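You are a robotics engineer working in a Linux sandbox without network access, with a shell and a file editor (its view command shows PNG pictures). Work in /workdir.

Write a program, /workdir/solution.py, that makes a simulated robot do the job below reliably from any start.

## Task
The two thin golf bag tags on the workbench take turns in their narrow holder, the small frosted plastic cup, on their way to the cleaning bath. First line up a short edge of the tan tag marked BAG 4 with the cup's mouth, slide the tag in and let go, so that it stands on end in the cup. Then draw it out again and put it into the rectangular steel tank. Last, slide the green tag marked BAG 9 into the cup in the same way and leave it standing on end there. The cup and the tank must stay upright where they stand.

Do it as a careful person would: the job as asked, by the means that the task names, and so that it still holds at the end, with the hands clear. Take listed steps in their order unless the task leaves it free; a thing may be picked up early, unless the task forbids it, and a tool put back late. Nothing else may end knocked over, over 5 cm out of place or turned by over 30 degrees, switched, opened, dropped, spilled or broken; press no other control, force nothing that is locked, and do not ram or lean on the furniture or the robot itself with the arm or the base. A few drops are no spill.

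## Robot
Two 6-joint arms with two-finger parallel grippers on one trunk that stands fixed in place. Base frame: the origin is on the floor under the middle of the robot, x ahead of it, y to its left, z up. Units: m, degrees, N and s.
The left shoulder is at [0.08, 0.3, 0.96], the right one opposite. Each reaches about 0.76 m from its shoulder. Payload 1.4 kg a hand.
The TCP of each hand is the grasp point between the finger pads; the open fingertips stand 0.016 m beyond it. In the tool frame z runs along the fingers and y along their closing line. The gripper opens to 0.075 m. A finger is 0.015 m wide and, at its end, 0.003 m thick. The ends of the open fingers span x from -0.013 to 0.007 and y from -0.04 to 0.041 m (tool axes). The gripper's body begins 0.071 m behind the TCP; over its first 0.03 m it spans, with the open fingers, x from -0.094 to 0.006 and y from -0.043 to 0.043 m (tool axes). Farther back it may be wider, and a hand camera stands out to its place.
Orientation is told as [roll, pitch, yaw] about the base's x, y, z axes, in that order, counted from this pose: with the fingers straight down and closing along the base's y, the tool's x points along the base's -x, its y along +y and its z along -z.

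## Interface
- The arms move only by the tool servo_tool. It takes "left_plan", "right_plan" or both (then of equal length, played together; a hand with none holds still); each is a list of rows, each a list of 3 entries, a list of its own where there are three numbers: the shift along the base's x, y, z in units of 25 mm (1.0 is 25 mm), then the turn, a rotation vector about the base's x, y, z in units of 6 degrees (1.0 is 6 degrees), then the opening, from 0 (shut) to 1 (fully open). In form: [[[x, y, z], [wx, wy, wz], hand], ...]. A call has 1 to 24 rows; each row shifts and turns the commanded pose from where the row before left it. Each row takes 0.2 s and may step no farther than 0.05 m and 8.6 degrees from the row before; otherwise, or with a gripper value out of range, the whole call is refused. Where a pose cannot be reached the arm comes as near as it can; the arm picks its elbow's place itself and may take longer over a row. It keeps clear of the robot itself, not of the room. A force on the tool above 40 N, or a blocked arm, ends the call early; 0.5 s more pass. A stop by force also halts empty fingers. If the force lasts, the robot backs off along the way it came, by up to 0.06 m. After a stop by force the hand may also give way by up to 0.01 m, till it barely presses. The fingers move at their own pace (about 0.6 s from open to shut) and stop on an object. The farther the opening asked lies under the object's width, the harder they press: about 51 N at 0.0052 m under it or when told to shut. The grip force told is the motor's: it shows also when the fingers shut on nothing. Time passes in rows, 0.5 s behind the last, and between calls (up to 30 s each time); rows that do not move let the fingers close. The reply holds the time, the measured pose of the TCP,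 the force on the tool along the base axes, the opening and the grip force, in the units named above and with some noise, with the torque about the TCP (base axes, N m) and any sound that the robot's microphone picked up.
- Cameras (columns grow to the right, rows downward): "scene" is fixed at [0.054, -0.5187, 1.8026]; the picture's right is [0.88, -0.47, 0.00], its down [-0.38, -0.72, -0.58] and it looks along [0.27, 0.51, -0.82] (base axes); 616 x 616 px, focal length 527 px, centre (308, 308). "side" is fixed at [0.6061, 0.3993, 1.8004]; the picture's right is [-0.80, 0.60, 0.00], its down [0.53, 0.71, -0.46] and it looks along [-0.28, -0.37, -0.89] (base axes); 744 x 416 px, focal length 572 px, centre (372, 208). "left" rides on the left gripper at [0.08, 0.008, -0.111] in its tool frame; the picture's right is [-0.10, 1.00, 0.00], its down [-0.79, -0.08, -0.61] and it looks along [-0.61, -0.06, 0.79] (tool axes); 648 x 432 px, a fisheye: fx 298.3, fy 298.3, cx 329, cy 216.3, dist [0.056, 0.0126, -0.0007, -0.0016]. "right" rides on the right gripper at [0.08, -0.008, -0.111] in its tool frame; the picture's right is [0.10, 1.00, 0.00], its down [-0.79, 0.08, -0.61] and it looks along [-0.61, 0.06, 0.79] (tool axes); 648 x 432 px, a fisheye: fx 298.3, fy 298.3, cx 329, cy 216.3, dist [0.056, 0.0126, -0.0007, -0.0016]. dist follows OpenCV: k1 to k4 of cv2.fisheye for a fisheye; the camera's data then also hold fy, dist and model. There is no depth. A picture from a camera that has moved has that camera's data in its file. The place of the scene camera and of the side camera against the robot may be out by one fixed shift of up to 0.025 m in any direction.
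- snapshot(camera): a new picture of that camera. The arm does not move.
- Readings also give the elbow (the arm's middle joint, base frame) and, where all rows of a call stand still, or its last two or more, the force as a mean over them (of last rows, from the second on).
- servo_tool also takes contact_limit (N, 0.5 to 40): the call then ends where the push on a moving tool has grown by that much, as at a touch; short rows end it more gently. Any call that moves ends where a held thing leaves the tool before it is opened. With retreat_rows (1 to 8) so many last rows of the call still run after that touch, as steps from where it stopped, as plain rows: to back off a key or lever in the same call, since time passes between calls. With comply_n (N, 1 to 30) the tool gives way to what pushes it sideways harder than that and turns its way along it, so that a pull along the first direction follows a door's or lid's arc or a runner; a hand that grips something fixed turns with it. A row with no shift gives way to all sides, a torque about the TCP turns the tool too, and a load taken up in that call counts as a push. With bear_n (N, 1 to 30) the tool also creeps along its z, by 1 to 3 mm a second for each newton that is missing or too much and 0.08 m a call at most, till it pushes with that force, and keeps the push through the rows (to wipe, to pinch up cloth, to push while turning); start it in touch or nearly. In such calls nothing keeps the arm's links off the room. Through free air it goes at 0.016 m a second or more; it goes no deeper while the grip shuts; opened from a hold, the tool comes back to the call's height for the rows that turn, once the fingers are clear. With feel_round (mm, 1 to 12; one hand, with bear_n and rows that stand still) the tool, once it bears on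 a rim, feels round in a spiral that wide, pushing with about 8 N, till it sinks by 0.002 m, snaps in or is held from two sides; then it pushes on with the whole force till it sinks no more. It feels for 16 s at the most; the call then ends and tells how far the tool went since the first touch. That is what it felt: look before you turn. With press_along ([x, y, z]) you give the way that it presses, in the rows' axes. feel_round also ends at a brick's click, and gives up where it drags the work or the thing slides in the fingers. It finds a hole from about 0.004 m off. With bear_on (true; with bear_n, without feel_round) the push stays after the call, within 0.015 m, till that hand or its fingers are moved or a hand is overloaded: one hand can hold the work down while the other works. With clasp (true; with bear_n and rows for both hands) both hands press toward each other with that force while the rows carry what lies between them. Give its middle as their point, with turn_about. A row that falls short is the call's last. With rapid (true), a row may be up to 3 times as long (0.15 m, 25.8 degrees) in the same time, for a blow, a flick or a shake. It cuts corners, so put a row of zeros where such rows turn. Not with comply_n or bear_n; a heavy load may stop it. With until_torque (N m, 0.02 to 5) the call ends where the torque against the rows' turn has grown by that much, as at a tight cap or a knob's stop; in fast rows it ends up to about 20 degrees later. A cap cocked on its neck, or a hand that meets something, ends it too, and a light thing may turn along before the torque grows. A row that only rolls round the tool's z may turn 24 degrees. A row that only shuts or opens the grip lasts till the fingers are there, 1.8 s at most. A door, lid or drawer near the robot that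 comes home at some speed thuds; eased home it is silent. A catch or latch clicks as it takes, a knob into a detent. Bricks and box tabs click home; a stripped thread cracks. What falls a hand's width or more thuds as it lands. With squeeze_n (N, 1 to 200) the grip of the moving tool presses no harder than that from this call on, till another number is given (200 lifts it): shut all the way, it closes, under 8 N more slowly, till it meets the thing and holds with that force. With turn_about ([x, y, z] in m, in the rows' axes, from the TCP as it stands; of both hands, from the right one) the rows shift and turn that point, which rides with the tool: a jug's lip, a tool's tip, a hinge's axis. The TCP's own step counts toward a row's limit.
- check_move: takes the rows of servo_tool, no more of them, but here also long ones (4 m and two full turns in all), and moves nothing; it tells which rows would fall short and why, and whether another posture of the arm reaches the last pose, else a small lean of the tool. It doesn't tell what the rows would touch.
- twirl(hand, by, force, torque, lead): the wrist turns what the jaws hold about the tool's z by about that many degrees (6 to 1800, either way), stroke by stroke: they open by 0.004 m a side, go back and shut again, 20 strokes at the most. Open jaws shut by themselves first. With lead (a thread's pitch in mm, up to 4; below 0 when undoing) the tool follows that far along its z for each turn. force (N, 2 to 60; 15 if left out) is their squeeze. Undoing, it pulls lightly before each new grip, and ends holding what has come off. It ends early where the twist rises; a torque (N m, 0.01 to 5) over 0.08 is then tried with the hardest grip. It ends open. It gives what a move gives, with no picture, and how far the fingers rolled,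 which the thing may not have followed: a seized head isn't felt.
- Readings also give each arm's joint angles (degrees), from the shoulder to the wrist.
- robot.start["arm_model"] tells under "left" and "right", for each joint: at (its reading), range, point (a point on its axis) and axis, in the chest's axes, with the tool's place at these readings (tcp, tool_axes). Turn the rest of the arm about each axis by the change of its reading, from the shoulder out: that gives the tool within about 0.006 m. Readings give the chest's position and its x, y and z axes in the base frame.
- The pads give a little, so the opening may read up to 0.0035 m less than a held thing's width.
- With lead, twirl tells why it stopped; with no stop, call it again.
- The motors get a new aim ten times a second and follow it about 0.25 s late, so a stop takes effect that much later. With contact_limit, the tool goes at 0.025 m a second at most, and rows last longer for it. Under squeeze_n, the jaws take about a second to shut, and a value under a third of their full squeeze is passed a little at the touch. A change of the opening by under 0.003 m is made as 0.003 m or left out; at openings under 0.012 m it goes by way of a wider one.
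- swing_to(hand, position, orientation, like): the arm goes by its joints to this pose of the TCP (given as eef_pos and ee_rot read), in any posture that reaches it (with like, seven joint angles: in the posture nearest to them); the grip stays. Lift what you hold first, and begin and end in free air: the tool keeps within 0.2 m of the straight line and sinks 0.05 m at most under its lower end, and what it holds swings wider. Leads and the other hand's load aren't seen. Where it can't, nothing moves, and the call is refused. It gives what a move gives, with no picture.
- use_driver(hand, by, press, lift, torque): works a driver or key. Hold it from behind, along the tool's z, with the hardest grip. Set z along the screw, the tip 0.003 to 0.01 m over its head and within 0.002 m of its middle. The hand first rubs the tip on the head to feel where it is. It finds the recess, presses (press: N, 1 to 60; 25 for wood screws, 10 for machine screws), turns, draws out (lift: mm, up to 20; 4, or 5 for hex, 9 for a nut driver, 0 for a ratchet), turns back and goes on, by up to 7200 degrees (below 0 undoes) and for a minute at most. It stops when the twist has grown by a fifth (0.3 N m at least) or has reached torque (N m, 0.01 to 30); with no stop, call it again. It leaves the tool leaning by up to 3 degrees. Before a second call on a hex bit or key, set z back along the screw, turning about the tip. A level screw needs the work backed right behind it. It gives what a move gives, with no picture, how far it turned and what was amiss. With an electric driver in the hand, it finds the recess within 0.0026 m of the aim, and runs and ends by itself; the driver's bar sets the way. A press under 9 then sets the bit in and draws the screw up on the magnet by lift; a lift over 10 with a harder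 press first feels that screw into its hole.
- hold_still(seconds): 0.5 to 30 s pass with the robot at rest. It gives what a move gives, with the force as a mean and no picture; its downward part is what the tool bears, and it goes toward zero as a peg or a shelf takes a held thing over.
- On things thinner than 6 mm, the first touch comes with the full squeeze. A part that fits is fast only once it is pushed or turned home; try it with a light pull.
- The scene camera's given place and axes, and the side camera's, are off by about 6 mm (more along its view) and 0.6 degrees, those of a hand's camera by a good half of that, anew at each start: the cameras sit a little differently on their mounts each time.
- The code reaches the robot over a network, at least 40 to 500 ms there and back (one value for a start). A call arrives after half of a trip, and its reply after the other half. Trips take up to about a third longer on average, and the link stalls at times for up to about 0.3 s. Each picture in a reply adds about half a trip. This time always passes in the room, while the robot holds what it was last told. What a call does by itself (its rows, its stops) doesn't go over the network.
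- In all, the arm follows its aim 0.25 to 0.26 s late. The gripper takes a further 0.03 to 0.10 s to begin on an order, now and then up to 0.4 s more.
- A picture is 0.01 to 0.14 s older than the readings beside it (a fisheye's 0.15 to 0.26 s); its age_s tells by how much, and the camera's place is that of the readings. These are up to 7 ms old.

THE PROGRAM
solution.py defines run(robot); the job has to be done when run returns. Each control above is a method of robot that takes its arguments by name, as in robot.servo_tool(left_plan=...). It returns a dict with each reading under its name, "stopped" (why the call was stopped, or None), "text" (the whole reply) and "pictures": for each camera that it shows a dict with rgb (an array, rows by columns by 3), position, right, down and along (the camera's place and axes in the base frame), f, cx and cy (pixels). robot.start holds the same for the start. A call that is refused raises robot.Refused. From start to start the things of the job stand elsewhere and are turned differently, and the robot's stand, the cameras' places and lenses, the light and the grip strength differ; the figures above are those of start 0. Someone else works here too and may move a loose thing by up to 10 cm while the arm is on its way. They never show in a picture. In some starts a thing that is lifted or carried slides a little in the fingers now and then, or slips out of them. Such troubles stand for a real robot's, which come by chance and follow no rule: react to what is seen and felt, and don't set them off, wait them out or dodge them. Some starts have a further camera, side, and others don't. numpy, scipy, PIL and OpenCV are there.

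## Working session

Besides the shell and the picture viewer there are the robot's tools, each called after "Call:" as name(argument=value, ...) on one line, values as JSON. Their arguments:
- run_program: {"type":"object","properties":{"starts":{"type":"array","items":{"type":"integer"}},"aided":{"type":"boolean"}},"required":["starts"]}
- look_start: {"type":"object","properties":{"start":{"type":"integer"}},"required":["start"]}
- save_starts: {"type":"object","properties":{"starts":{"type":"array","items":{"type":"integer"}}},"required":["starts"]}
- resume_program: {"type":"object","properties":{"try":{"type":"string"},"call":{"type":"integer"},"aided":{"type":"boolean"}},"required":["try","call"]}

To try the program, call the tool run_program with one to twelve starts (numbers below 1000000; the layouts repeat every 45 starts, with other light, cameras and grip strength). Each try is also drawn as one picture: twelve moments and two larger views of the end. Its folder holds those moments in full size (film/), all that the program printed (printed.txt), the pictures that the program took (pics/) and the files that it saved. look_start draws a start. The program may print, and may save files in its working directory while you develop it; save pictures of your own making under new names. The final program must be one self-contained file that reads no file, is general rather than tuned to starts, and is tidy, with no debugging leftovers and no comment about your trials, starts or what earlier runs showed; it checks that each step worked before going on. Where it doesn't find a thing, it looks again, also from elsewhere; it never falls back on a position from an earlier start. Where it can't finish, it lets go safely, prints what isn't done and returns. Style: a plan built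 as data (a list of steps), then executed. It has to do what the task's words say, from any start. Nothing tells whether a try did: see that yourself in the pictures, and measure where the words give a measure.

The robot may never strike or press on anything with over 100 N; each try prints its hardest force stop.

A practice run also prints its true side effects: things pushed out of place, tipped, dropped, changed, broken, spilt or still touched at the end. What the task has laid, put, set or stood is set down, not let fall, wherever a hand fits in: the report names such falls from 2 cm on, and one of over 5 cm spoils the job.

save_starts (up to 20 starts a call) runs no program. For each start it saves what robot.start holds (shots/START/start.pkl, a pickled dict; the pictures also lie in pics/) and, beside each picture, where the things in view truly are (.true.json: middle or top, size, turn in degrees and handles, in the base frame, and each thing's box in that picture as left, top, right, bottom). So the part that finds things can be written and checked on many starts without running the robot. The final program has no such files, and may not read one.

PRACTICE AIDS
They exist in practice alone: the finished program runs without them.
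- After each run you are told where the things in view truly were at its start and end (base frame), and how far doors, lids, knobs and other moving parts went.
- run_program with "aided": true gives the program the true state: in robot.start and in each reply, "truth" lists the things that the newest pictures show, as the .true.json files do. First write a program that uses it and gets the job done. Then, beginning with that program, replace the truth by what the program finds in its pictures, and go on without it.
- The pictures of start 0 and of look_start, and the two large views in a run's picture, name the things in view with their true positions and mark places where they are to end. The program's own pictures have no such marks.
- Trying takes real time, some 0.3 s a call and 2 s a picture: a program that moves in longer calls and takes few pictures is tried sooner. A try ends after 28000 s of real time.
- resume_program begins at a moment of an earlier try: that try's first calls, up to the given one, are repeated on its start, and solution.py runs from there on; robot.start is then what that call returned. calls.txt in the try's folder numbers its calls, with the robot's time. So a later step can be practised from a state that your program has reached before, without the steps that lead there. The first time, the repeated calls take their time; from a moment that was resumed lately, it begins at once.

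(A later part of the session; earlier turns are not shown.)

Call:
run_program(starts=[98,102,103,104,105,108,112,116,121,122,125,133])

```text
start 98: the program ran to its end; ended at 249 s after 153 calls; force stops 0; side effects: none; picture: runs/016_start98/film.png
truly, at the start (base frame, m): bag tag middle [0.389, -0.063, 0.882], turned -168.0 degrees; dosing cup top [0.497, -0.109, 0.884], turned -12.0 degrees; ultrasonic pot top [0.4, 0.272, 0.884], turned -162.0 degrees; bag tag middle [0.508, -0.215, 0.882], turned -14.0 degrees; lift-out tank of the ultrasonic bath middle [0.4, 0.272, 0.93], turned -162.0 degrees; screw of the shaft vise middle [0.29, -0.67, 0.961], turned to 0.0 degrees (shut 0.0, open 2880.0); jaw of the shaft vise middle [0.419, -0.67, 0.944], slid to 0.0 (shut 0.0, open 0.048); trolley battery middle [0.57, 0.405, 0.955], turned -90.0 degrees; wooden shoe brush middle [0.57, 0.2, 0.899], turned -90.0 degrees; red ball marker middle [0.52, -0.301, 0.882], turned 90.0 degrees; trolley battery middle [0.57, 0.575, 0.955], turned -90.0 degrees; blow button of the air compressor middle [0.615, -0.465, 0.932], slid to -0.0 (shut 0.0, open 0.003)
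truly, at the end (base frame, m): bag tag middle [0.426, 0.264, 0.905], turned -162.0 degrees; dosing cup top [0.495, -0.11, 0.884], turned -12.0 degrees; ultrasonic pot top [0.4, 0.272, 0.884], turned -162.0 degrees; bag tag middle [0.49, -0.111, 0.926], turned 26.0 degrees; screw of the shaft vise middle [0.29, -0.67, 0.961], turned to 0.0 degrees (shut 0.0, open 2880.0); jaw of the shaft vise middle [0.419, -0.67, 0.944], slid to 0.0 (shut 0.0, open 0.048); lift-out tank of the ultrasonic bath middle [0.4, 0.272, 0.93], turned -162.0 degrees; trolley battery middle [0.57, 0.575, 0.955], turned -90.0 degrees; start button of the shoe dryer middle [0.493, 0.718, 0.915], slid to -0.0 (shut 0.0, open 0.003); trolley battery middle [0.57, 0.405, 0.955], turned -90.0 degrees
truly, parts that move: screw of the shaft vise turns from 0 (shut) to 2880 (open) degrees: 0 at the start, 0 to 0 on the way, 0 at the end; jaw of the shaft vise slides from 0 (shut) to 48 (open) mm: 0 at the start, 0 to 0 on the way, 0 at the end; blow button of the air compressor slides from 0 (shut) to 3 (open) mm: -0 at the start, -0 to -0 on the way, -0 at the end; orange tees drawer of the parts cabinet slides from 0 (shut) to 110 (open) mm: 0 at the start, 0 to 0 on the way, 0 at the end; green tees drawer of the parts cabinet slides from 0 (shut) to 110 (open) mm: 0 at the start, 0 to 0 on the way, 0 at the end; power switch of the battery charger turns from -7 (shut) to 7 (open) degrees: -7 at the start, -7 to -7 on the way, -7 at the end; start button of the shoe dryer slides from 0 (shut) to 3 (open) mm: -0 at the start, -0 to -0 on the way, -0 at the end
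pick up the tan tag
stand the tan tag in the cup
draw the tan tag out of the cup
put the tan tag into the tank
pick up the green tag
stand the green tag in the cup
Done.
calls 153 cpu 76

start 102: the program ran to its end; ended at 290 s after 156 calls; force stops 0; side effects: none; picture: runs/016_start102/film.png
truly, at the start (base frame, m): bag tag middle [0.412, -0.071, 0.882], turned -133.0 degrees; dosing cup top [0.513, -0.077, 0.884], turned 82.0 degrees; ultrasonic pot top [0.444, 0.287, 0.884], turned 15.0 degrees; bag tag middle [0.503, -0.212, 0.882], turned -83.0 degrees; red ball marker middle [0.57, -0.266, 0.882], turned 90.0 degrees; lift-out tank of the ultrasonic bath middle [0.444, 0.287, 0.93], turned 15.0 degrees; clear dosing cup middle [0.513, -0.077, 0.925], turned 82.0 degrees; start button of the shoe dryer middle [0.543, 0.668, 0.915], slid to -0.0 (shut 0.0, open 0.003); trolley battery middle [0.62, 0.525, 0.955], turned -90.0 degrees; trolley battery middle [0.62, 0.355, 0.955], turned -90.0 degrees; blow button of the air compressor middle [0.665, -0.515, 0.932], slid to -0.0 (shut 0.0, open 0.003)
truly, at the end (base frame, m): dosing cup top [0.514, -0.078, 0.884], turned 83.0 degrees; ultrasonic pot top [0.444, 0.287, 0.884], turned 15.0 degrees; bag tag middle [0.515, -0.079, 0.926], turned -97.0 degrees; screw of the shaft vise middle [0.34, -0.72, 0.961], turned to 0.0 degrees (shut 0.0, open 2880.0); jaw of the shaft vise middle [0.469, -0.72, 0.944], slid to 0.0 (shut 0.0, open 0.048); lift-out tank of the ultrasonic bath middle [0.444, 0.287, 0.93], turned 15.0 degrees; start button of the shoe dryer middle [0.543, 0.668, 0.915], slid to -0.0 (shut 0.0, open 0.003)
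truly, parts that move: start button of the shoe dryer slides from 0 (shut) to 3 (open) mm: -0 at the start, -0 to -0 on the way, -0 at the end; blow button of the air compressor slides from 0 (shut) to 3 (open) mm: -0 at the start, -0 to -0 on the way, -0 at the end; screw of the shaft vise turns from 0 (shut) to 2880 (open) degrees: 0 at the start, 0 to 0 on the way, 0 at the end; jaw of the shaft vise slides from 0 (shut) to 48 (open) mm: 0 at the start, 0 to 0 on the way, 0 at the end; power switch of the battery charger turns from -7 (shut) to 7 (open) degrees: -7 at the start, -7 to -7 on the way, -7 at the end
pick up the tan tag
  trouble: the tan tag is not seen under the hand
  stock tan bench at call 10
pick up the tan tag
stand the tan tag in the cup
draw the tan tag out of the cup
put the tan tag into the tank
pick up the green tag
stand the green tag in the cup
Done.
calls 156 cpu 98

start 103: the program ran to its end; ended at 273 s after 181 calls; force stops 0; side effects: none; picture: runs/016_start103/film.png
truly, at the start (base frame, m): bag tag middle [0.389, -0.112, 0.882], turned -97.0 degrees; dosing cup top [0.543, -0.065, 0.884], turned -8.0 degrees; ultrasonic pot top [0.48, 0.068, 0.884], turned 3.0 degrees; bag tag middle [0.49, -0.192, 0.882], turned 150.0 degrees; red ball marker middle [0.57, -0.365, 0.882], turned 90.0 degrees; lift-out tank of the ultrasonic bath middle [0.48, 0.068, 0.93], turned 3.0 degrees; trolley battery middle [0.62, 0.255, 0.955], turned -90.0 degrees; clear dosing cup middle [0.543, -0.065, 0.925], turned -8.0 degrees; trolley battery middle [0.62, 0.425, 0.955], turned -90.0 degrees; start button of the shoe dryer middle [0.543, 0.568, 0.915], slid to -0.0 (shut 0.0, open 0.003); wooden shoe brush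 middle [0.62, 0.05, 0.899], turned -90.0 degrees; power switch of the air compressor middle [0.503, 0.21, 0.525], turned to -7.0 degrees (shut -7.0, open 7.0); power switch of the battery charger middle [0.743, 0.345, 0.905], turned to -7.0 degrees (shut -7.0, open 7.0)
truly, at the end (base frame, m): bag tag middle [0.461, 0.074, 0.905], turned -24.0 degrees; dosing cup top [0.525, -0.063, 0.884], turned -10.0 degrees; ultrasonic pot top [0.48, 0.068, 0.884], turned 3.0 degrees; bag tag middle [0.516, -0.066, 0.926], turned 23.0 degrees; screw of the shaft vise middle [0.34, -0.82, 0.961], turned to 0.0 degrees (shut 0.0, open 2880.0); start button of the shoe dryer middle [0.543, 0.568, 0.915], slid to -0.0 (shut 0.0, open 0.003); door of the shoe dryer middle [0.564, 0.725, 1.066], turned to 0.0 degrees (shut 0.0, open 90.0); jaw of the shaft vise middle [0.469, -0.82, 0.944], slid to 0.0 (shut 0.0, open 0.048)
truly, parts that move: start button of the shoe dryer slides from 0 (shut) to 3 (open) mm: -0 at the start, -0 to -0 on the way, -0 at the end; power switch of the air compressor turns from -7 (shut) to 7 (open) degrees: -7 at the start, -7 to -7 on the way, -7 at the end; power switch of the battery charger turns from -7 (shut) to 7 (open) degrees: -7 at the start, -7 to -7 on the way, -7 at the end; door of the shoe dryer turns from 0 (shut) to 90 (open) degrees: 0 at the start, 0 to 0 on the way, 0 at the end; yellow tees drawer of the parts cabinet slides from 0 (shut) to 110 (open) mm: 0 at the start, 0 to 0 on the way, 0 at the end; screw of the shaft vise turns from 0 (shut) to 2880 (open) degrees: 0 at the start, 0 to 0 on the way, 0 at the end; jaw of the shaft vise slides from 0 (shut) to 48 (open) mm: 0 at the start, 0 to 0 on the way, 0 at the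 end
pick up the tan tag
stand the tan tag in the cup
draw the tan tag out of the cup
put the tan tag into the tank
pick up the green tag
stand the green tag in the cup
  trouble: the right arm stopped: stopped in row 6 (right hand): the held thing left the tool; the commanded pose is now the measured one
  stock green bench at call 133
pick up the green tag
stand the green tag in the cup
Done.
calls 181 cpu 79

start 104: the program ran to its end; ended at 312 s after 186 calls; force stops 0; side effects: none; picture: runs/016_start104/film.png
truly, at the start (base frame, m): bag tag middle [0.547, -0.1, 0.882], turned -21.0 degrees; dosing cup top [0.528, 0.06, 0.884], turned -18.0 degrees; ultrasonic pot top [0.395, 0.221, 0.884], turned 92.0 degrees; bag tag middle [0.479, -0.23, 0.882], turned -124.0 degrees; lift-out tank of the ultrasonic bath middle [0.395, 0.221, 0.93], turned 92.0 degrees; red ball marker middle [0.57, -0.273, 0.882], turned 90.0 degrees; trolley battery middle [0.62, 0.355, 0.955], turned -90.0 degrees; trolley battery middle [0.62, 0.525, 0.955], turned -90.0 degrees; start button of the shoe dryer middle [0.543, 0.668, 0.915], slid to -0.0 (shut 0.0, open 0.003); clear dosing cup middle [0.528, 0.06, 0.925], turned -18.0 degrees; wooden shoe brush middle [0.62, 0.15, 0.899], turned -90.0 degrees; blow button of the air compressor middle [0.665, -0.515, 0.932], slid to -0.0 (shut 0.0, open 0.003); power switch of the air compressor middle [0.503, 0.31, 0.525], turned to -7.0 degrees (shut -7.0, open 7.0); screw of the shaft vise middle [0.34, -0.72, 0.961], turned to 0.0 degrees (shut 0.0, open 2880.0)
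truly, at the end (base frame, m): bag tag middle [0.392, 0.203, 0.905], turned -105.0 degrees; dosing cup top [0.526, 0.061, 0.884], turned -18.0 degrees; ultrasonic pot top [0.395, 0.221, 0.884], turned 92.0 degrees; bag tag middle [0.525, 0.059, 0.926], turned -142.0 degrees; screw of the shaft vise middle [0.34, -0.72, 0.961], turned to 0.0 degrees (shut 0.0, open 2880.0); jaw of the shaft vise middle [0.469, -0.72, 0.944], slid to 0.0 (shut 0.0, open 0.048); lift-out tank of the ultrasonic bath middle [0.395, 0.221, 0.93], turned 92.0 degrees
truly, parts that move: start button of the shoe dryer slides from 0 (shut) to 3 (open) mm: -0 at the start, -0 to -0 on the way, -0 at the end; blow button of the air compressor slides from 0 (shut) to 3 (open) mm: -0 at the start, -0 to -0 on the way, -0 at the end; power switch of the air compressor turns from -7 (shut) to 7 (open) degrees: -7 at the start, -7 to -7 on the way, -7 at the end; screw of the shaft vise turns from 0 (shut) to 2880 (open) degrees: 0 at the start, 0 to 0 on the way, 0 at the end; jaw of the shaft vise slides from 0 (shut) to 48 (open) mm: 0 at the start, 0 to 0 on the way, 0 at the end; power switch of the battery charger turns from -7 (shut) to 7 (open) degrees: -7 at the start, -7 to -7 on the way, -7 at the end; yellow tees drawer of the parts cabinet slides from 0 (shut) to 110 (open) mm: 0 at the start, 0 to 0 on the way, 0 at the end
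pick up the tan tag
stand the tan tag in the cup
draw the tan tag out of the cup
put the tan tag into the tank
pick up the green tag
stand the green tag in the cup
Done.
calls 186 cpu 90

start 105: the program ran to its end; ended at 266 s after 164 calls; force stops 0; side effects: none; picture: runs/016_start105/film.png
truly, at the start (base frame, m): bag tag middle [0.341, -0.229, 0.882], turned 91.0 degrees; dosing cup top [0.512, -0.119, 0.884], turned -15.0 degrees; ultrasonic pot top [0.42, 0.257, 0.884], turned 144.0 degrees; bag tag middle [0.522, -0.261, 0.882], turned -107.0 degrees; screw of the shaft vise middle [0.29, -0.47, 0.961], turned to 0.0 degrees (shut 0.0, open 2880.0); lift-out tank of the ultrasonic bath middle [0.42, 0.257, 0.93], turned 144.0 degrees; jaw of the shaft vise middle [0.419, -0.47, 0.944], slid to 0.0 (shut 0.0, open 0.048); wooden shoe brush middle [0.57, 0.4, 0.899], turned -90.0 degrees; red ball marker middle [0.52, -0.36, 0.882], turned 90.0 degrees; trolley battery middle [0.57, 0.605, 0.955], turned -90.0 degrees; blow button of the air compressor middle [0.615, -0.265, 0.932], slid to -0.0 (shut 0.0, open 0.003); polishing cloth middle [0.702, 0.168, 0.883], its own corners [[0.603, 0.271, 0.884], [0.597, 0.074, 0.883], [0.796, 0.068, 0.883], [0.802, 0.265, 0.884]], 100% lying open
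truly, at the end (base frame, m): dosing cup top [0.512, -0.116, 0.884], turned -13.0 degrees; ultrasonic pot top [0.42, 0.257, 0.884], turned 144.0 degrees; bag tag middle [0.51, -0.116, 0.926], turned -162.0 degrees; screw of the shaft vise middle [0.29, -0.47, 0.961], turned to 0.0 degrees (shut 0.0, open 2880.0); jaw of the shaft vise middle [0.419, -0.47, 0.944], slid to 0.0 (shut 0.0, open 0.048); lift-out tank of the ultrasonic bath middle [0.42, 0.257, 0.93], turned 144.0 degrees; trolley battery middle [0.57, 0.605, 0.955], turned -90.0 degrees; red ball marker middle [0.52, -0.36, 0.882], turned 90.0 degrees; wooden shoe brush middle [0.57, 0.4, 0.899], turned -90.0 degrees
truly, parts that move: screw of the shaft vise turns from 0 (shut) to 2880 (open) degrees: 0 at the start, 0 to 0 on the way, 0 at the end; jaw of the shaft vise slides from 0 (shut) to 48 (open) mm: 0 at the start, 0 to 0 on the way, 0 at the end; blow button of the air compressor slides from 0 (shut) to 3 (open) mm: -0 at the start, -0 to -0 on the way, -0 at the end; tan tees drawer of the parts cabinet slides from 0 (shut) to 110 (open) mm: 0 at the start, 0 to 0 on the way, 0 at the end; black tees drawer of the parts cabinet slides from 0 (shut) to 110 (open) mm: 0 at the start, 0 to 0 on the way, 0 at the end
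pick up the tan tag
stand the tan tag in the cup
draw the tan tag out of the cup
put the tan tag into the tank
pick up the green tag
  trouble: the green tag is not seen under the hand
  stock green bench at call 93
pick up the green tag
stand the green tag in the cup
Done.
calls 164 cpu 82

start 108: the program ran to its end; ended at 362 s after 189 calls; force stops 0; side effects: none; picture: runs/016_start108/film.png
truly, at the start (base frame, m): bag tag middle [0.429, -0.013, 0.882], turned 36.0 degrees; dosing cup top [0.54, -0.047, 0.884], turned 67.0 degrees; ultrasonic pot top [0.407, 0.25, 0.884], turned -67.0 degrees; bag tag middle [0.516, -0.212, 0.882], turned 157.0 degrees; red ball marker middle [0.57, -0.277, 0.882], turned 90.0 degrees; lift-out tank of the ultrasonic bath middle [0.407, 0.25, 0.93], turned -67.0 degrees; clear dosing cup middle [0.54, -0.047, 0.925], turned 67.0 degrees; start button of the shoe dryer middle [0.543, 0.668, 0.915], slid to -0.0 (shut 0.0, open 0.003); trolley battery middle [0.62, 0.525, 0.955], turned -90.0 degrees; trolley battery middle [0.62, 0.355, 0.955], turned -90.0 degrees; blow button of the air compressor middle [0.665, -0.515, 0.932], slid to -0.0 (shut 0.0, open 0.003); screw of the shaft vise middle [0.34, -0.72, 0.961], turned to 0.0 degrees (shut 0.0, open 2880.0)
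truly, at the end (base frame, m): bag tag middle [0.4, 0.265, 0.905], turned 114.0 degrees; dosing cup top [0.538, -0.047, 0.884], turned 66.0 degrees; ultrasonic pot top [0.407, 0.25, 0.884], turned -67.0 degrees; bag tag middle [0.538, -0.048, 0.926], turned -155.0 degrees; screw of the shaft vise middle [0.34, -0.72, 0.961], turned to 0.0 degrees (shut 0.0, open 2880.0); jaw of the shaft vise middle [0.469, -0.72, 0.944], slid to 0.0 (shut 0.0, open 0.048); lift-out tank of the ultrasonic bath middle [0.407, 0.25, 0.93], turned -67.0 degrees; start button of the shoe dryer middle [0.543, 0.668, 0.915], slid to -0.0 (shut 0.0, open 0.003); trolley battery middle [0.62, 0.525, 0.955], turned -90.0 degrees
truly, parts that move: start button of the shoe dryer slides from 0 (shut) to 3 (open) mm: -0 at the start, -0 to -0 on the way, -0 at the end; blow button of the air compressor slides from 0 (shut) to 3 (open) mm: -0 at the start, -0 to -0 on the way, -0 at the end; screw of the shaft vise turns from 0 (shut) to 2880 (open) degrees: 0 at the start, 0 to 0 on the way, 0 at the end; jaw of the shaft vise slides from 0 (shut) to 48 (open) mm: 0 at the start, 0 to 0 on the way, 0 at the end; green tees drawer of the parts cabinet slides from 0 (shut) to 110 (open) mm: 0 at the start, 0 to 0 on the way, 0 at the end; power switch of the battery charger turns from -7 (shut) to 7 (open) degrees: -7 at the start, -7 to -7 on the way, -7 at the end; power switch of the air compressor turns from -7 (shut) to 7 (open) degrees: -7 at the start, -7 to -7 on the way, -7 at the end
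pick up the tan tag
  trouble: the tan tag is not seen under the hand
  stock tan bench at call 14
pick up the tan tag
stand the tan tag in the cup
  trouble: the tan tag catches in the cup
  stock tan edges at call 54
pick up the tan tag
stand the tan tag in the cup
draw the tan tag out of the cup
put the tan tag into the tank
pick up the green tag
stand the green tag in the cup
Done.
calls 189 cpu 96

start 112: the program ran to its end; ended at 303 s after 172 calls; force stops 0; side effects: none; picture: runs/016_start112/film.png
truly, at the start (base frame, m): bag tag middle [0.336, -0.096, 0.882], turned -38.0 degrees; dosing cup top [0.491, -0.002, 0.884], turned -141.0 degrees; ultrasonic pot top [0.429, 0.355, 0.884], turned 166.0 degrees; bag tag middle [0.448, -0.198, 0.882], turned 157.0 degrees; screw of the shaft vise middle [0.29, -0.57, 0.961], turned to 0.0 degrees (shut 0.0, open 2880.0); lift-out tank of the ultrasonic bath middle [0.429, 0.355, 0.93], turned 166.0 degrees; jaw of the shaft vise middle [0.419, -0.57, 0.944], slid to 0.0 (shut 0.0, open 0.048); wooden shoe brush middle [0.57, 0.3, 0.899], turned -90.0 degrees; trolley battery middle [0.57, 0.505, 0.955], turned -90.0 degrees; clear dosing cup middle [0.491, -0.002, 0.925], turned -141.0 degrees; red ball marker middle [0.52, -0.222, 0.882], turned 90.0 degrees; blow button of the air compressor middle [0.615, -0.365, 0.932], slid to -0.0 (shut 0.0, open 0.003)
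truly, at the end (base frame, m): bag tag middle [0.45, 0.355, 0.905], turned -28.0 degrees; dosing cup top [0.492, -0.002, 0.884], turned -140.0 degrees; ultrasonic pot top [0.429, 0.355, 0.884], turned 166.0 degrees; bag tag middle [0.49, -0.004, 0.926], turned -143.0 degrees; screw of the shaft vise middle [0.29, -0.57, 0.961], turned to 0.0 degrees (shut 0.0, open 2880.0); jaw of the shaft vise middle [0.419, -0.57, 0.944], slid to 0.0 (shut 0.0, open 0.048); lift-out tank of the ultrasonic bath middle [0.429, 0.355, 0.93], turned 166.0 degrees; trolley battery middle [0.57, 0.505, 0.955], turned -90.0 degrees; trolley battery middle [0.57, 0.675, 0.955], turned -90.0 degrees
truly, parts that move: screw of the shaft vise turns from 0 (shut) to 2880 (open) degrees: 0 at the start, 0 to 0 on the way, 0 at the end; jaw of the shaft vise slides from 0 (shut) to 48 (open) mm: 0 at the start, 0 to 0 on the way, 0 at the end; blow button of the air compressor slides from 0 (shut) to 3 (open) mm: -0 at the start, -0 to -0 on the way, -0 at the end; orange tees drawer of the parts cabinet slides from 0 (shut) to 110 (open) mm: 0 at the start, 0 to 0 on the way, 0 at the end; green tees drawer of the parts cabinet slides from 0 (shut) to 110 (open) mm: 0 at the start, 0 to 0 on the way, 0 at the end
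pick up the tan tag
stand the tan tag in the cup
  trouble: the tan tag catches on the cup
  stock tan edges at call 33
pick up the tan tag
stand the tan tag in the cup
draw the tan tag out of the cup
put the tan tag into the tank
pick up the green tag
stand the green tag in the cup
Done.
calls 172 cpu 86

start 116: the program ran to its end; ended at 296 s after 172 calls; force stops 0; side effects: none; picture: runs/016_start116/film.png
truly, at the start (base frame, m): bag tag middle [0.507, -0.2, 0.882], turned 178.0 degrees; dosing cup top [0.479, -0.115, 0.884], turned -121.0 degrees; ultrasonic pot top [0.437, 0.155, 0.884], turned 6.0 degrees; bag tag middle [0.554, -0.323, 0.882], turned -142.0 degrees; lift-out tank of the ultrasonic bath middle [0.437, 0.155, 0.93], turned 6.0 degrees; clear dosing cup middle [0.479, -0.115, 0.925], turned -121.0 degrees; red ball marker middle [0.57, -0.42, 0.882], turned 90.0 degrees; trolley battery middle [0.62, 0.355, 0.955], turned -90.0 degrees; wooden shoe brush middle [0.62, 0.15, 0.899], turned -90.0 degrees; trolley battery middle [0.62, 0.525, 0.955], turned -90.0 degrees; power switch of the air compressor middle [0.503, 0.31, 0.525], turned to -7.0 degrees (shut -7.0, open 7.0); blow button of the air compressor middle [0.665, -0.515, 0.932], slid to -0.0 (shut 0.0, open 0.003); screw of the shaft vise middle [0.34, -0.72, 0.961], turned to 0.0 degrees (shut 0.0, open 2880.0); start button of the shoe dryer middle [0.543, 0.668, 0.915], slid to -0.0 (shut 0.0, open 0.003)
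truly, at the end (base frame, m): dosing cup top [0.48, -0.115, 0.884], turned -120.0 degrees; ultrasonic pot top [0.437, 0.155, 0.884], turned 6.0 degrees; bag tag middle [0.477, -0.116, 0.926], turned -156.0 degrees; screw of the shaft vise middle [0.34, -0.72, 0.961], turned to 0.0 degrees (shut 0.0, open 2880.0); jaw of the shaft vise middle [0.469, -0.72, 0.944], slid to 0.0 (shut 0.0, open 0.048); start button of the shoe dryer middle [0.543, 0.668, 0.915], slid to -0.0 (shut 0.0, open 0.003)
truly, parts that move: power switch of the air compressor turns from -7 (shut) to 7 (open) degrees: -7 at the start, -7 to -7 on the way, -7 at the end; blow button of the air compressor slides from 0 (shut) to 3 (open) mm: -0 at the start, -0 to -0 on the way, -0 at the end; screw of the shaft vise turns from 0 (shut) to 2880 (open) degrees: 0 at the start, 0 to 0 on the way, 0 at the end; start button of the shoe dryer slides from 0 (shut) to 3 (open) mm: -0 at the start, -0 to -0 on the way, -0 at the end; jaw of the shaft vise slides from 0 (shut) to 48 (open) mm: 0 at the start, 0 to 0 on the way, 0 at the end; power switch of the battery charger turns from -7 (shut) to 7 (open) degrees: -7 at the start, -7 to -7 on the way, -7 at the end
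pick up the tan tag
stand the tan tag in the cup
draw the tan tag out of the cup
put the tan tag into the tank
pick up the green tag
stand the green tag in the cup
Done.
calls 172 cpu 98

start 121: the program ran to its end; ended at 373 s after 202 calls; force stops 0; side effects: none; picture: runs/016_start121/film.png
truly, at the start (base frame, m): bag tag middle [0.464, -0.041, 0.882], turned -7.0 degrees; dosing cup top [0.521, 0.033, 0.884], turned 179.0 degrees; ultrasonic pot top [0.381, 0.147, 0.884], turned 26.0 degrees; bag tag middle [0.475, -0.135, 0.882], turned 155.0 degrees; lift-out tank of the ultrasonic bath middle [0.381, 0.147, 0.93], turned 26.0 degrees; screw of the shaft vise middle [0.29, -0.67, 0.961], turned to 0.0 degrees (shut 0.0, open 2880.0); jaw of the shaft vise middle [0.419, -0.67, 0.944], slid to 0.0 (shut 0.0, open 0.048); trolley battery middle [0.57, 0.405, 0.955], turned -90.0 degrees; wooden shoe brush middle [0.57, 0.2, 0.899], turned -90.0 degrees; clear dosing cup middle [0.521, 0.033, 0.925], turned 179.0 degrees; red ball marker middle [0.52, -0.251, 0.882], turned 90.0 degrees; blow button of the air compressor middle [0.615, -0.465, 0.932], slid to -0.0 (shut 0.0, open 0.003); trolley battery middle [0.57, 0.575, 0.955], turned -90.0 degrees
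truly, at the end (base frame, m): dosing cup top [0.518, 0.033, 0.884], turned 178.0 degrees; ultrasonic pot top [0.381, 0.147, 0.884], turned 26.0 degrees; bag tag middle [0.513, 0.03, 0.926], turned -145.0 degrees; screw of the shaft vise middle [0.29, -0.67, 0.961], turned to 0.0 degrees (shut 0.0, open 2880.0); jaw of the shaft vise middle [0.419, -0.67, 0.944], slid to 0.0 (shut 0.0, open 0.048); start button of the shoe dryer middle [0.493, 0.718, 0.915], slid to -0.0 (shut 0.0, open 0.003); trolley battery middle [0.57, 0.575, 0.955], turned -90.0 degrees; trolley battery middle [0.57, 0.405, 0.955], turned -90.0 degrees
truly, parts that move: screw of the shaft vise turns from 0 (shut) to 2880 (open) degrees: 0 at the start, 0 to 0 on the way, 0 at the end; jaw of the shaft vise slides from 0 (shut) to 48 (open) mm: 0 at the start, 0 to 0 on the way, 0 at the end; blow button of the air compressor slides from 0 (shut) to 3 (open) mm: -0 at the start, -0 to -0 on the way, -0 at the end; yellow tees drawer of the parts cabinet slides from 0 (shut) to 110 (open) mm: 0 at the start, 0 to 0 on the way, 0 at the end; green tees drawer of the parts cabinet slides from 0 (shut) to 110 (open) mm: 0 at the start, 0 to 0 on the way, 0 at the end; start button of the shoe dryer slides from 0 (shut) to 3 (open) mm: -0 at the start, -0 to -0 on the way, -0 at the end; orange tees drawer of the parts cabinet slides from 0 (shut) to 110 (open) mm: 0 at the start, 0 to 0 on the way, 0 at the end; black tees drawer of the parts cabinet slides from 0 (shut) to 110 (open) mm: 0 at the start, 0 to 0 on the way, 0 at the end
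pick up the tan tag
stand the tan tag in the cup
draw the tan tag out of the cup
put the tan tag into the tank
pick up the green tag
stand the green tag in the cup
Done.
calls 202 cpu 97

start 122: the program ran to its end; ended at 231 s after 133 calls; force stops 0; side effects: none; picture: runs/016_start122/film.png
truly, at the start (base frame, m): bag tag middle [0.335, -0.227, 0.882], turned -33.0 degrees; dosing cup top [0.476, -0.077, 0.884], turned 7.0 degrees; ultrasonic pot top [0.396, 0.188, 0.884], turned -6.0 degrees; bag tag middle [0.46, -0.281, 0.882], turned -81.0 degrees; screw of the shaft vise middle [0.29, -0.62, 0.961], turned to 0.0 degrees (shut 0.0, open 2880.0); lift-out tank of the ultrasonic bath middle [0.396, 0.188, 0.93], turned -6.0 degrees; jaw of the shaft vise middle [0.419, -0.62, 0.944], slid to 0.0 (shut 0.0, open 0.048); wooden shoe brush middle [0.57, 0.25, 0.899], turned -90.0 degrees; trolley battery middle [0.57, 0.455, 0.955], turned -90.0 degrees; red ball marker middle [0.52, -0.302, 0.882], turned 90.0 degrees; blow button of the air compressor middle [0.615, -0.415, 0.932], slid to -0.0 (shut 0.0, open 0.003); trolley battery middle [0.57, 0.625, 0.955], turned -90.0 degrees; clear dosing cup middle [0.476, -0.077, 0.925], turned 7.0 degrees
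truly, at the end (base frame, m): dosing cup top [0.477, -0.08, 0.884], turned 8.0 degrees; ultrasonic pot top [0.396, 0.188, 0.884], turned -6.0 degrees; bag tag middle [0.476, -0.081, 0.926], turned -150.0 degrees; screw of the shaft vise middle [0.29, -0.62, 0.961], turned to 0.0 degrees (shut 0.0, open 2880.0); jaw of the shaft vise middle [0.419, -0.62, 0.944], slid to 0.0 (shut 0.0, open 0.048); trolley battery middle [0.57, 0.455, 0.955], turned -90.0 degrees; trolley battery middle [0.57, 0.625, 0.955], turned -90.0 degrees
truly, parts that move: screw of the shaft vise turns from 0 (shut) to 2880 (open) degrees: 0 at the start, 0 to 0 on the way, 0 at the end; jaw of the shaft vise slides from 0 (shut) to 48 (open) mm: 0 at the start, 0 to 0 on the way, 0 at the end; blow button of the air compressor slides from 0 (shut) to 3 (open) mm: -0 at the start, -0 to -0 on the way, -0 at the end; start button of the shoe dryer slides from 0 (shut) to 3 (open) mm: -0 at the start, -0 to -0 on the way, -0 at the end; orange tees drawer of the parts cabinet slides from 0 (shut) to 110 (open) mm: 0 at the start, 0 to 0 on the way, 0 at the end; power switch of the battery charger turns from -7 (shut) to 7 (open) degrees: -7 at the start, -7 to -7 on the way, -7 at the end
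pick up the tan tag
stand the tan tag in the cup
draw the tan tag out of the cup
put the tan tag into the tank
pick up the green tag
stand the green tag in the cup
Done.
calls 133 cpu 69

start 125: the program ran to its end; ended at 309 s after 167 calls; force stops 0; side effects: none; picture: runs/016_start125/film.png
truly, at the start (base frame, m): bag tag middle [0.372, -0.288, 0.882], turned 32.0 degrees; dosing cup top [0.474, -0.11, 0.884], turned 5.0 degrees; ultrasonic pot top [0.485, 0.02, 0.884], turned 86.0 degrees; bag tag middle [0.515, -0.236, 0.882], turned 71.0 degrees; screw of the shaft vise middle [0.29, -0.57, 0.961], turned to 0.0 degrees (shut 0.0, open 2880.0); jaw of the shaft vise middle [0.419, -0.57, 0.944], slid to 0.0 (shut 0.0, open 0.048); wooden shoe brush middle [0.57, 0.3, 0.899], turned -90.0 degrees; red ball marker middle [0.52, -0.437, 0.882], turned 90.0 degrees; trolley battery middle [0.57, 0.505, 0.955], turned -90.0 degrees; lift-out tank of the ultrasonic bath middle [0.485, 0.02, 0.93], turned 86.0 degrees; blow button of the air compressor middle [0.615, -0.365, 0.932], slid to -0.0 (shut 0.0, open 0.003); clear dosing cup middle [0.474, -0.11, 0.925], turned 5.0 degrees
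truly, at the end (base frame, m): bag tag middle [0.494, 0.042, 0.905], turned 75.0 degrees; dosing cup top [0.471, -0.11, 0.884], turned 6.0 degrees; ultrasonic pot top [0.485, 0.02, 0.884], turned 86.0 degrees; bag tag middle [0.468, -0.111, 0.926], turned -150.0 degrees; screw of the shaft vise middle [0.29, -0.57, 0.961], turned to 0.0 degrees (shut 0.0, open 2880.0); jaw of the shaft vise middle [0.419, -0.57, 0.944], slid to 0.0 (shut 0.0, open 0.048); trolley battery middle [0.57, 0.505, 0.955], turned -90.0 degrees; red ball marker middle [0.52, -0.437, 0.882], turned 90.0 degrees; trolley battery middle [0.57, 0.675, 0.955], turned -90.0 degrees
truly, parts that move: screw of the shaft vise turns from 0 (shut) to 2880 (open) degrees: 0 at the start, 0 to 0 on the way, 0 at the end; jaw of the shaft vise slides from 0 (shut) to 48 (open) mm: 0 at the start, 0 to 0 on the way, 0 at the end; blow button of the air compressor slides from 0 (shut) to 3 (open) mm: -0 at the start, -0 to -0 on the way, -0 at the end
pick up the tan tag
stand the tan tag in the cup
draw the tan tag out of the cup
  trouble: the fingers catch on the cup's mouth
  stock tan cup at call 85
draw the tan tag out of the cup
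put the tan tag into the tank
pick up the green tag
stand the green tag in the cup
Done.
calls 167 cpu 90

start 133: the program ran to its end; ended at 339 s after 175 calls; force stops 0; side effects: none; picture: runs/016_start133/film.png
truly, at the start (base frame, m): bag tag middle [0.446, -0.152, 0.882], turned -131.0 degrees; dosing cup top [0.565, -0.09, 0.884], turned -13.0 degrees; ultrasonic pot top [0.424, 0.075, 0.884], turned 37.0 degrees; bag tag middle [0.569, -0.171, 0.882], turned -176.0 degrees; lift-out tank of the ultrasonic bath middle [0.424, 0.075, 0.93], turned 37.0 degrees; red ball marker middle [0.57, -0.32, 0.882], turned 90.0 degrees; trolley battery middle [0.62, 0.355, 0.955], turned -90.0 degrees; clear dosing cup middle [0.565, -0.09, 0.925], turned -13.0 degrees; wooden shoe brush middle [0.62, 0.15, 0.899], turned -90.0 degrees; trolley battery middle [0.62, 0.525, 0.955], turned -90.0 degrees; power switch of the air compressor middle [0.503, 0.31, 0.525], turned to -7.0 degrees (shut -7.0, open 7.0); blow button of the air compressor middle [0.665, -0.515, 0.932], slid to -0.0 (shut 0.0, open 0.003); screw of the shaft vise middle [0.34, -0.72, 0.961], turned to 0.0 degrees (shut 0.0, open 2880.0); start button of the shoe dryer middle [0.543, 0.668, 0.915], slid to -0.0 (shut 0.0, open 0.003)
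truly, at the end (base frame, m): bag tag middle [0.421, 0.062, 0.905], turned 127.0 degrees; dosing cup top [0.565, -0.097, 0.884], turned -10.0 degrees; ultrasonic pot top [0.424, 0.075, 0.884], turned 37.0 degrees; bag tag middle [0.563, -0.097, 0.926], turned 20.0 degrees; screw of the shaft vise middle [0.34, -0.72, 0.961], turned to 0.0 degrees (shut 0.0, open 2880.0); jaw of the shaft vise middle [0.469, -0.72, 0.944], slid to 0.0 (shut 0.0, open 0.048); start button of the shoe dryer middle [0.543, 0.668, 0.915], slid to -0.0 (shut 0.0, open 0.003)
truly, parts that move: power switch of the air compressor turns from -7 (shut) to 7 (open) degrees: -7 at the start, -7 to -7 on the way, -7 at the end; blow button of the air compressor slides from 0 (shut) to 3 (open) mm: -0 at the start, -0 to -0 on the way, -0 at the end; screw of the shaft vise turns from 0 (shut) to 2880 (open) degrees: 0 at the start, 0 to 0 on the way, 0 at the end; start button of the shoe dryer slides from 0 (shut) to 3 (open) mm: -0 at the start, -0 to -0 on the way, -0 at the end; orange tees drawer of the parts cabinet slides from 0 (shut) to 110 (open) mm: 0 at the start, 0 to 0 on the way, 0 at the end; green tees drawer of the parts cabinet slides from 0 (shut) to 110 (open) mm: 0 at the start, 0 to 0 on the way, 0 at the end; yellow tees drawer of the parts cabinet slides from 0 (shut) to 110 (open) mm: 0 at the start, 0 to 0 on the way, 0 at the end; jaw of the shaft vise slides from 0 (shut) to 48 (open) mm: 0 at the start, 0 to 0 on the way, 0 at the end
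pick up the tan tag
stand the tan tag in the cup
draw the tan tag out of the cup
put the tan tag into the tank
pick up the green tag
  trouble: the green tag is not seen under the hand
  stock green bench at call 114
pick up the green tag
stand the green tag in the cup
Done.
calls 175 cpu 88
```

```bash
cd /workdir; ls; ls runs | tail -30; wc -l src/*.py
```

```text
dev
pics
runs
shots
solution.py
src
start0
trace.txt
012_start10
012_start2
012_start7
013_start10
013_start16
013_start20
013_start33
013_start40
013_start7
014_start26
014_start36
014_start41
014_start43
014_start44
014_start55
014_start65
014_start85
015_start85
016_start102
016_start103
016_start104
016_start105
016_start108
016_start112
016_start116
016_start121
016_start122
016_start125
016_start133
016_start98
  184 src/1_geometry.py
  244 src/2_vision.py
  204 src/3_finding.py
  175 src/4_room.py
  275 src/5_hand.py
  250 src/6_planning.py
  372 src/7_job.py
 1704 total
```

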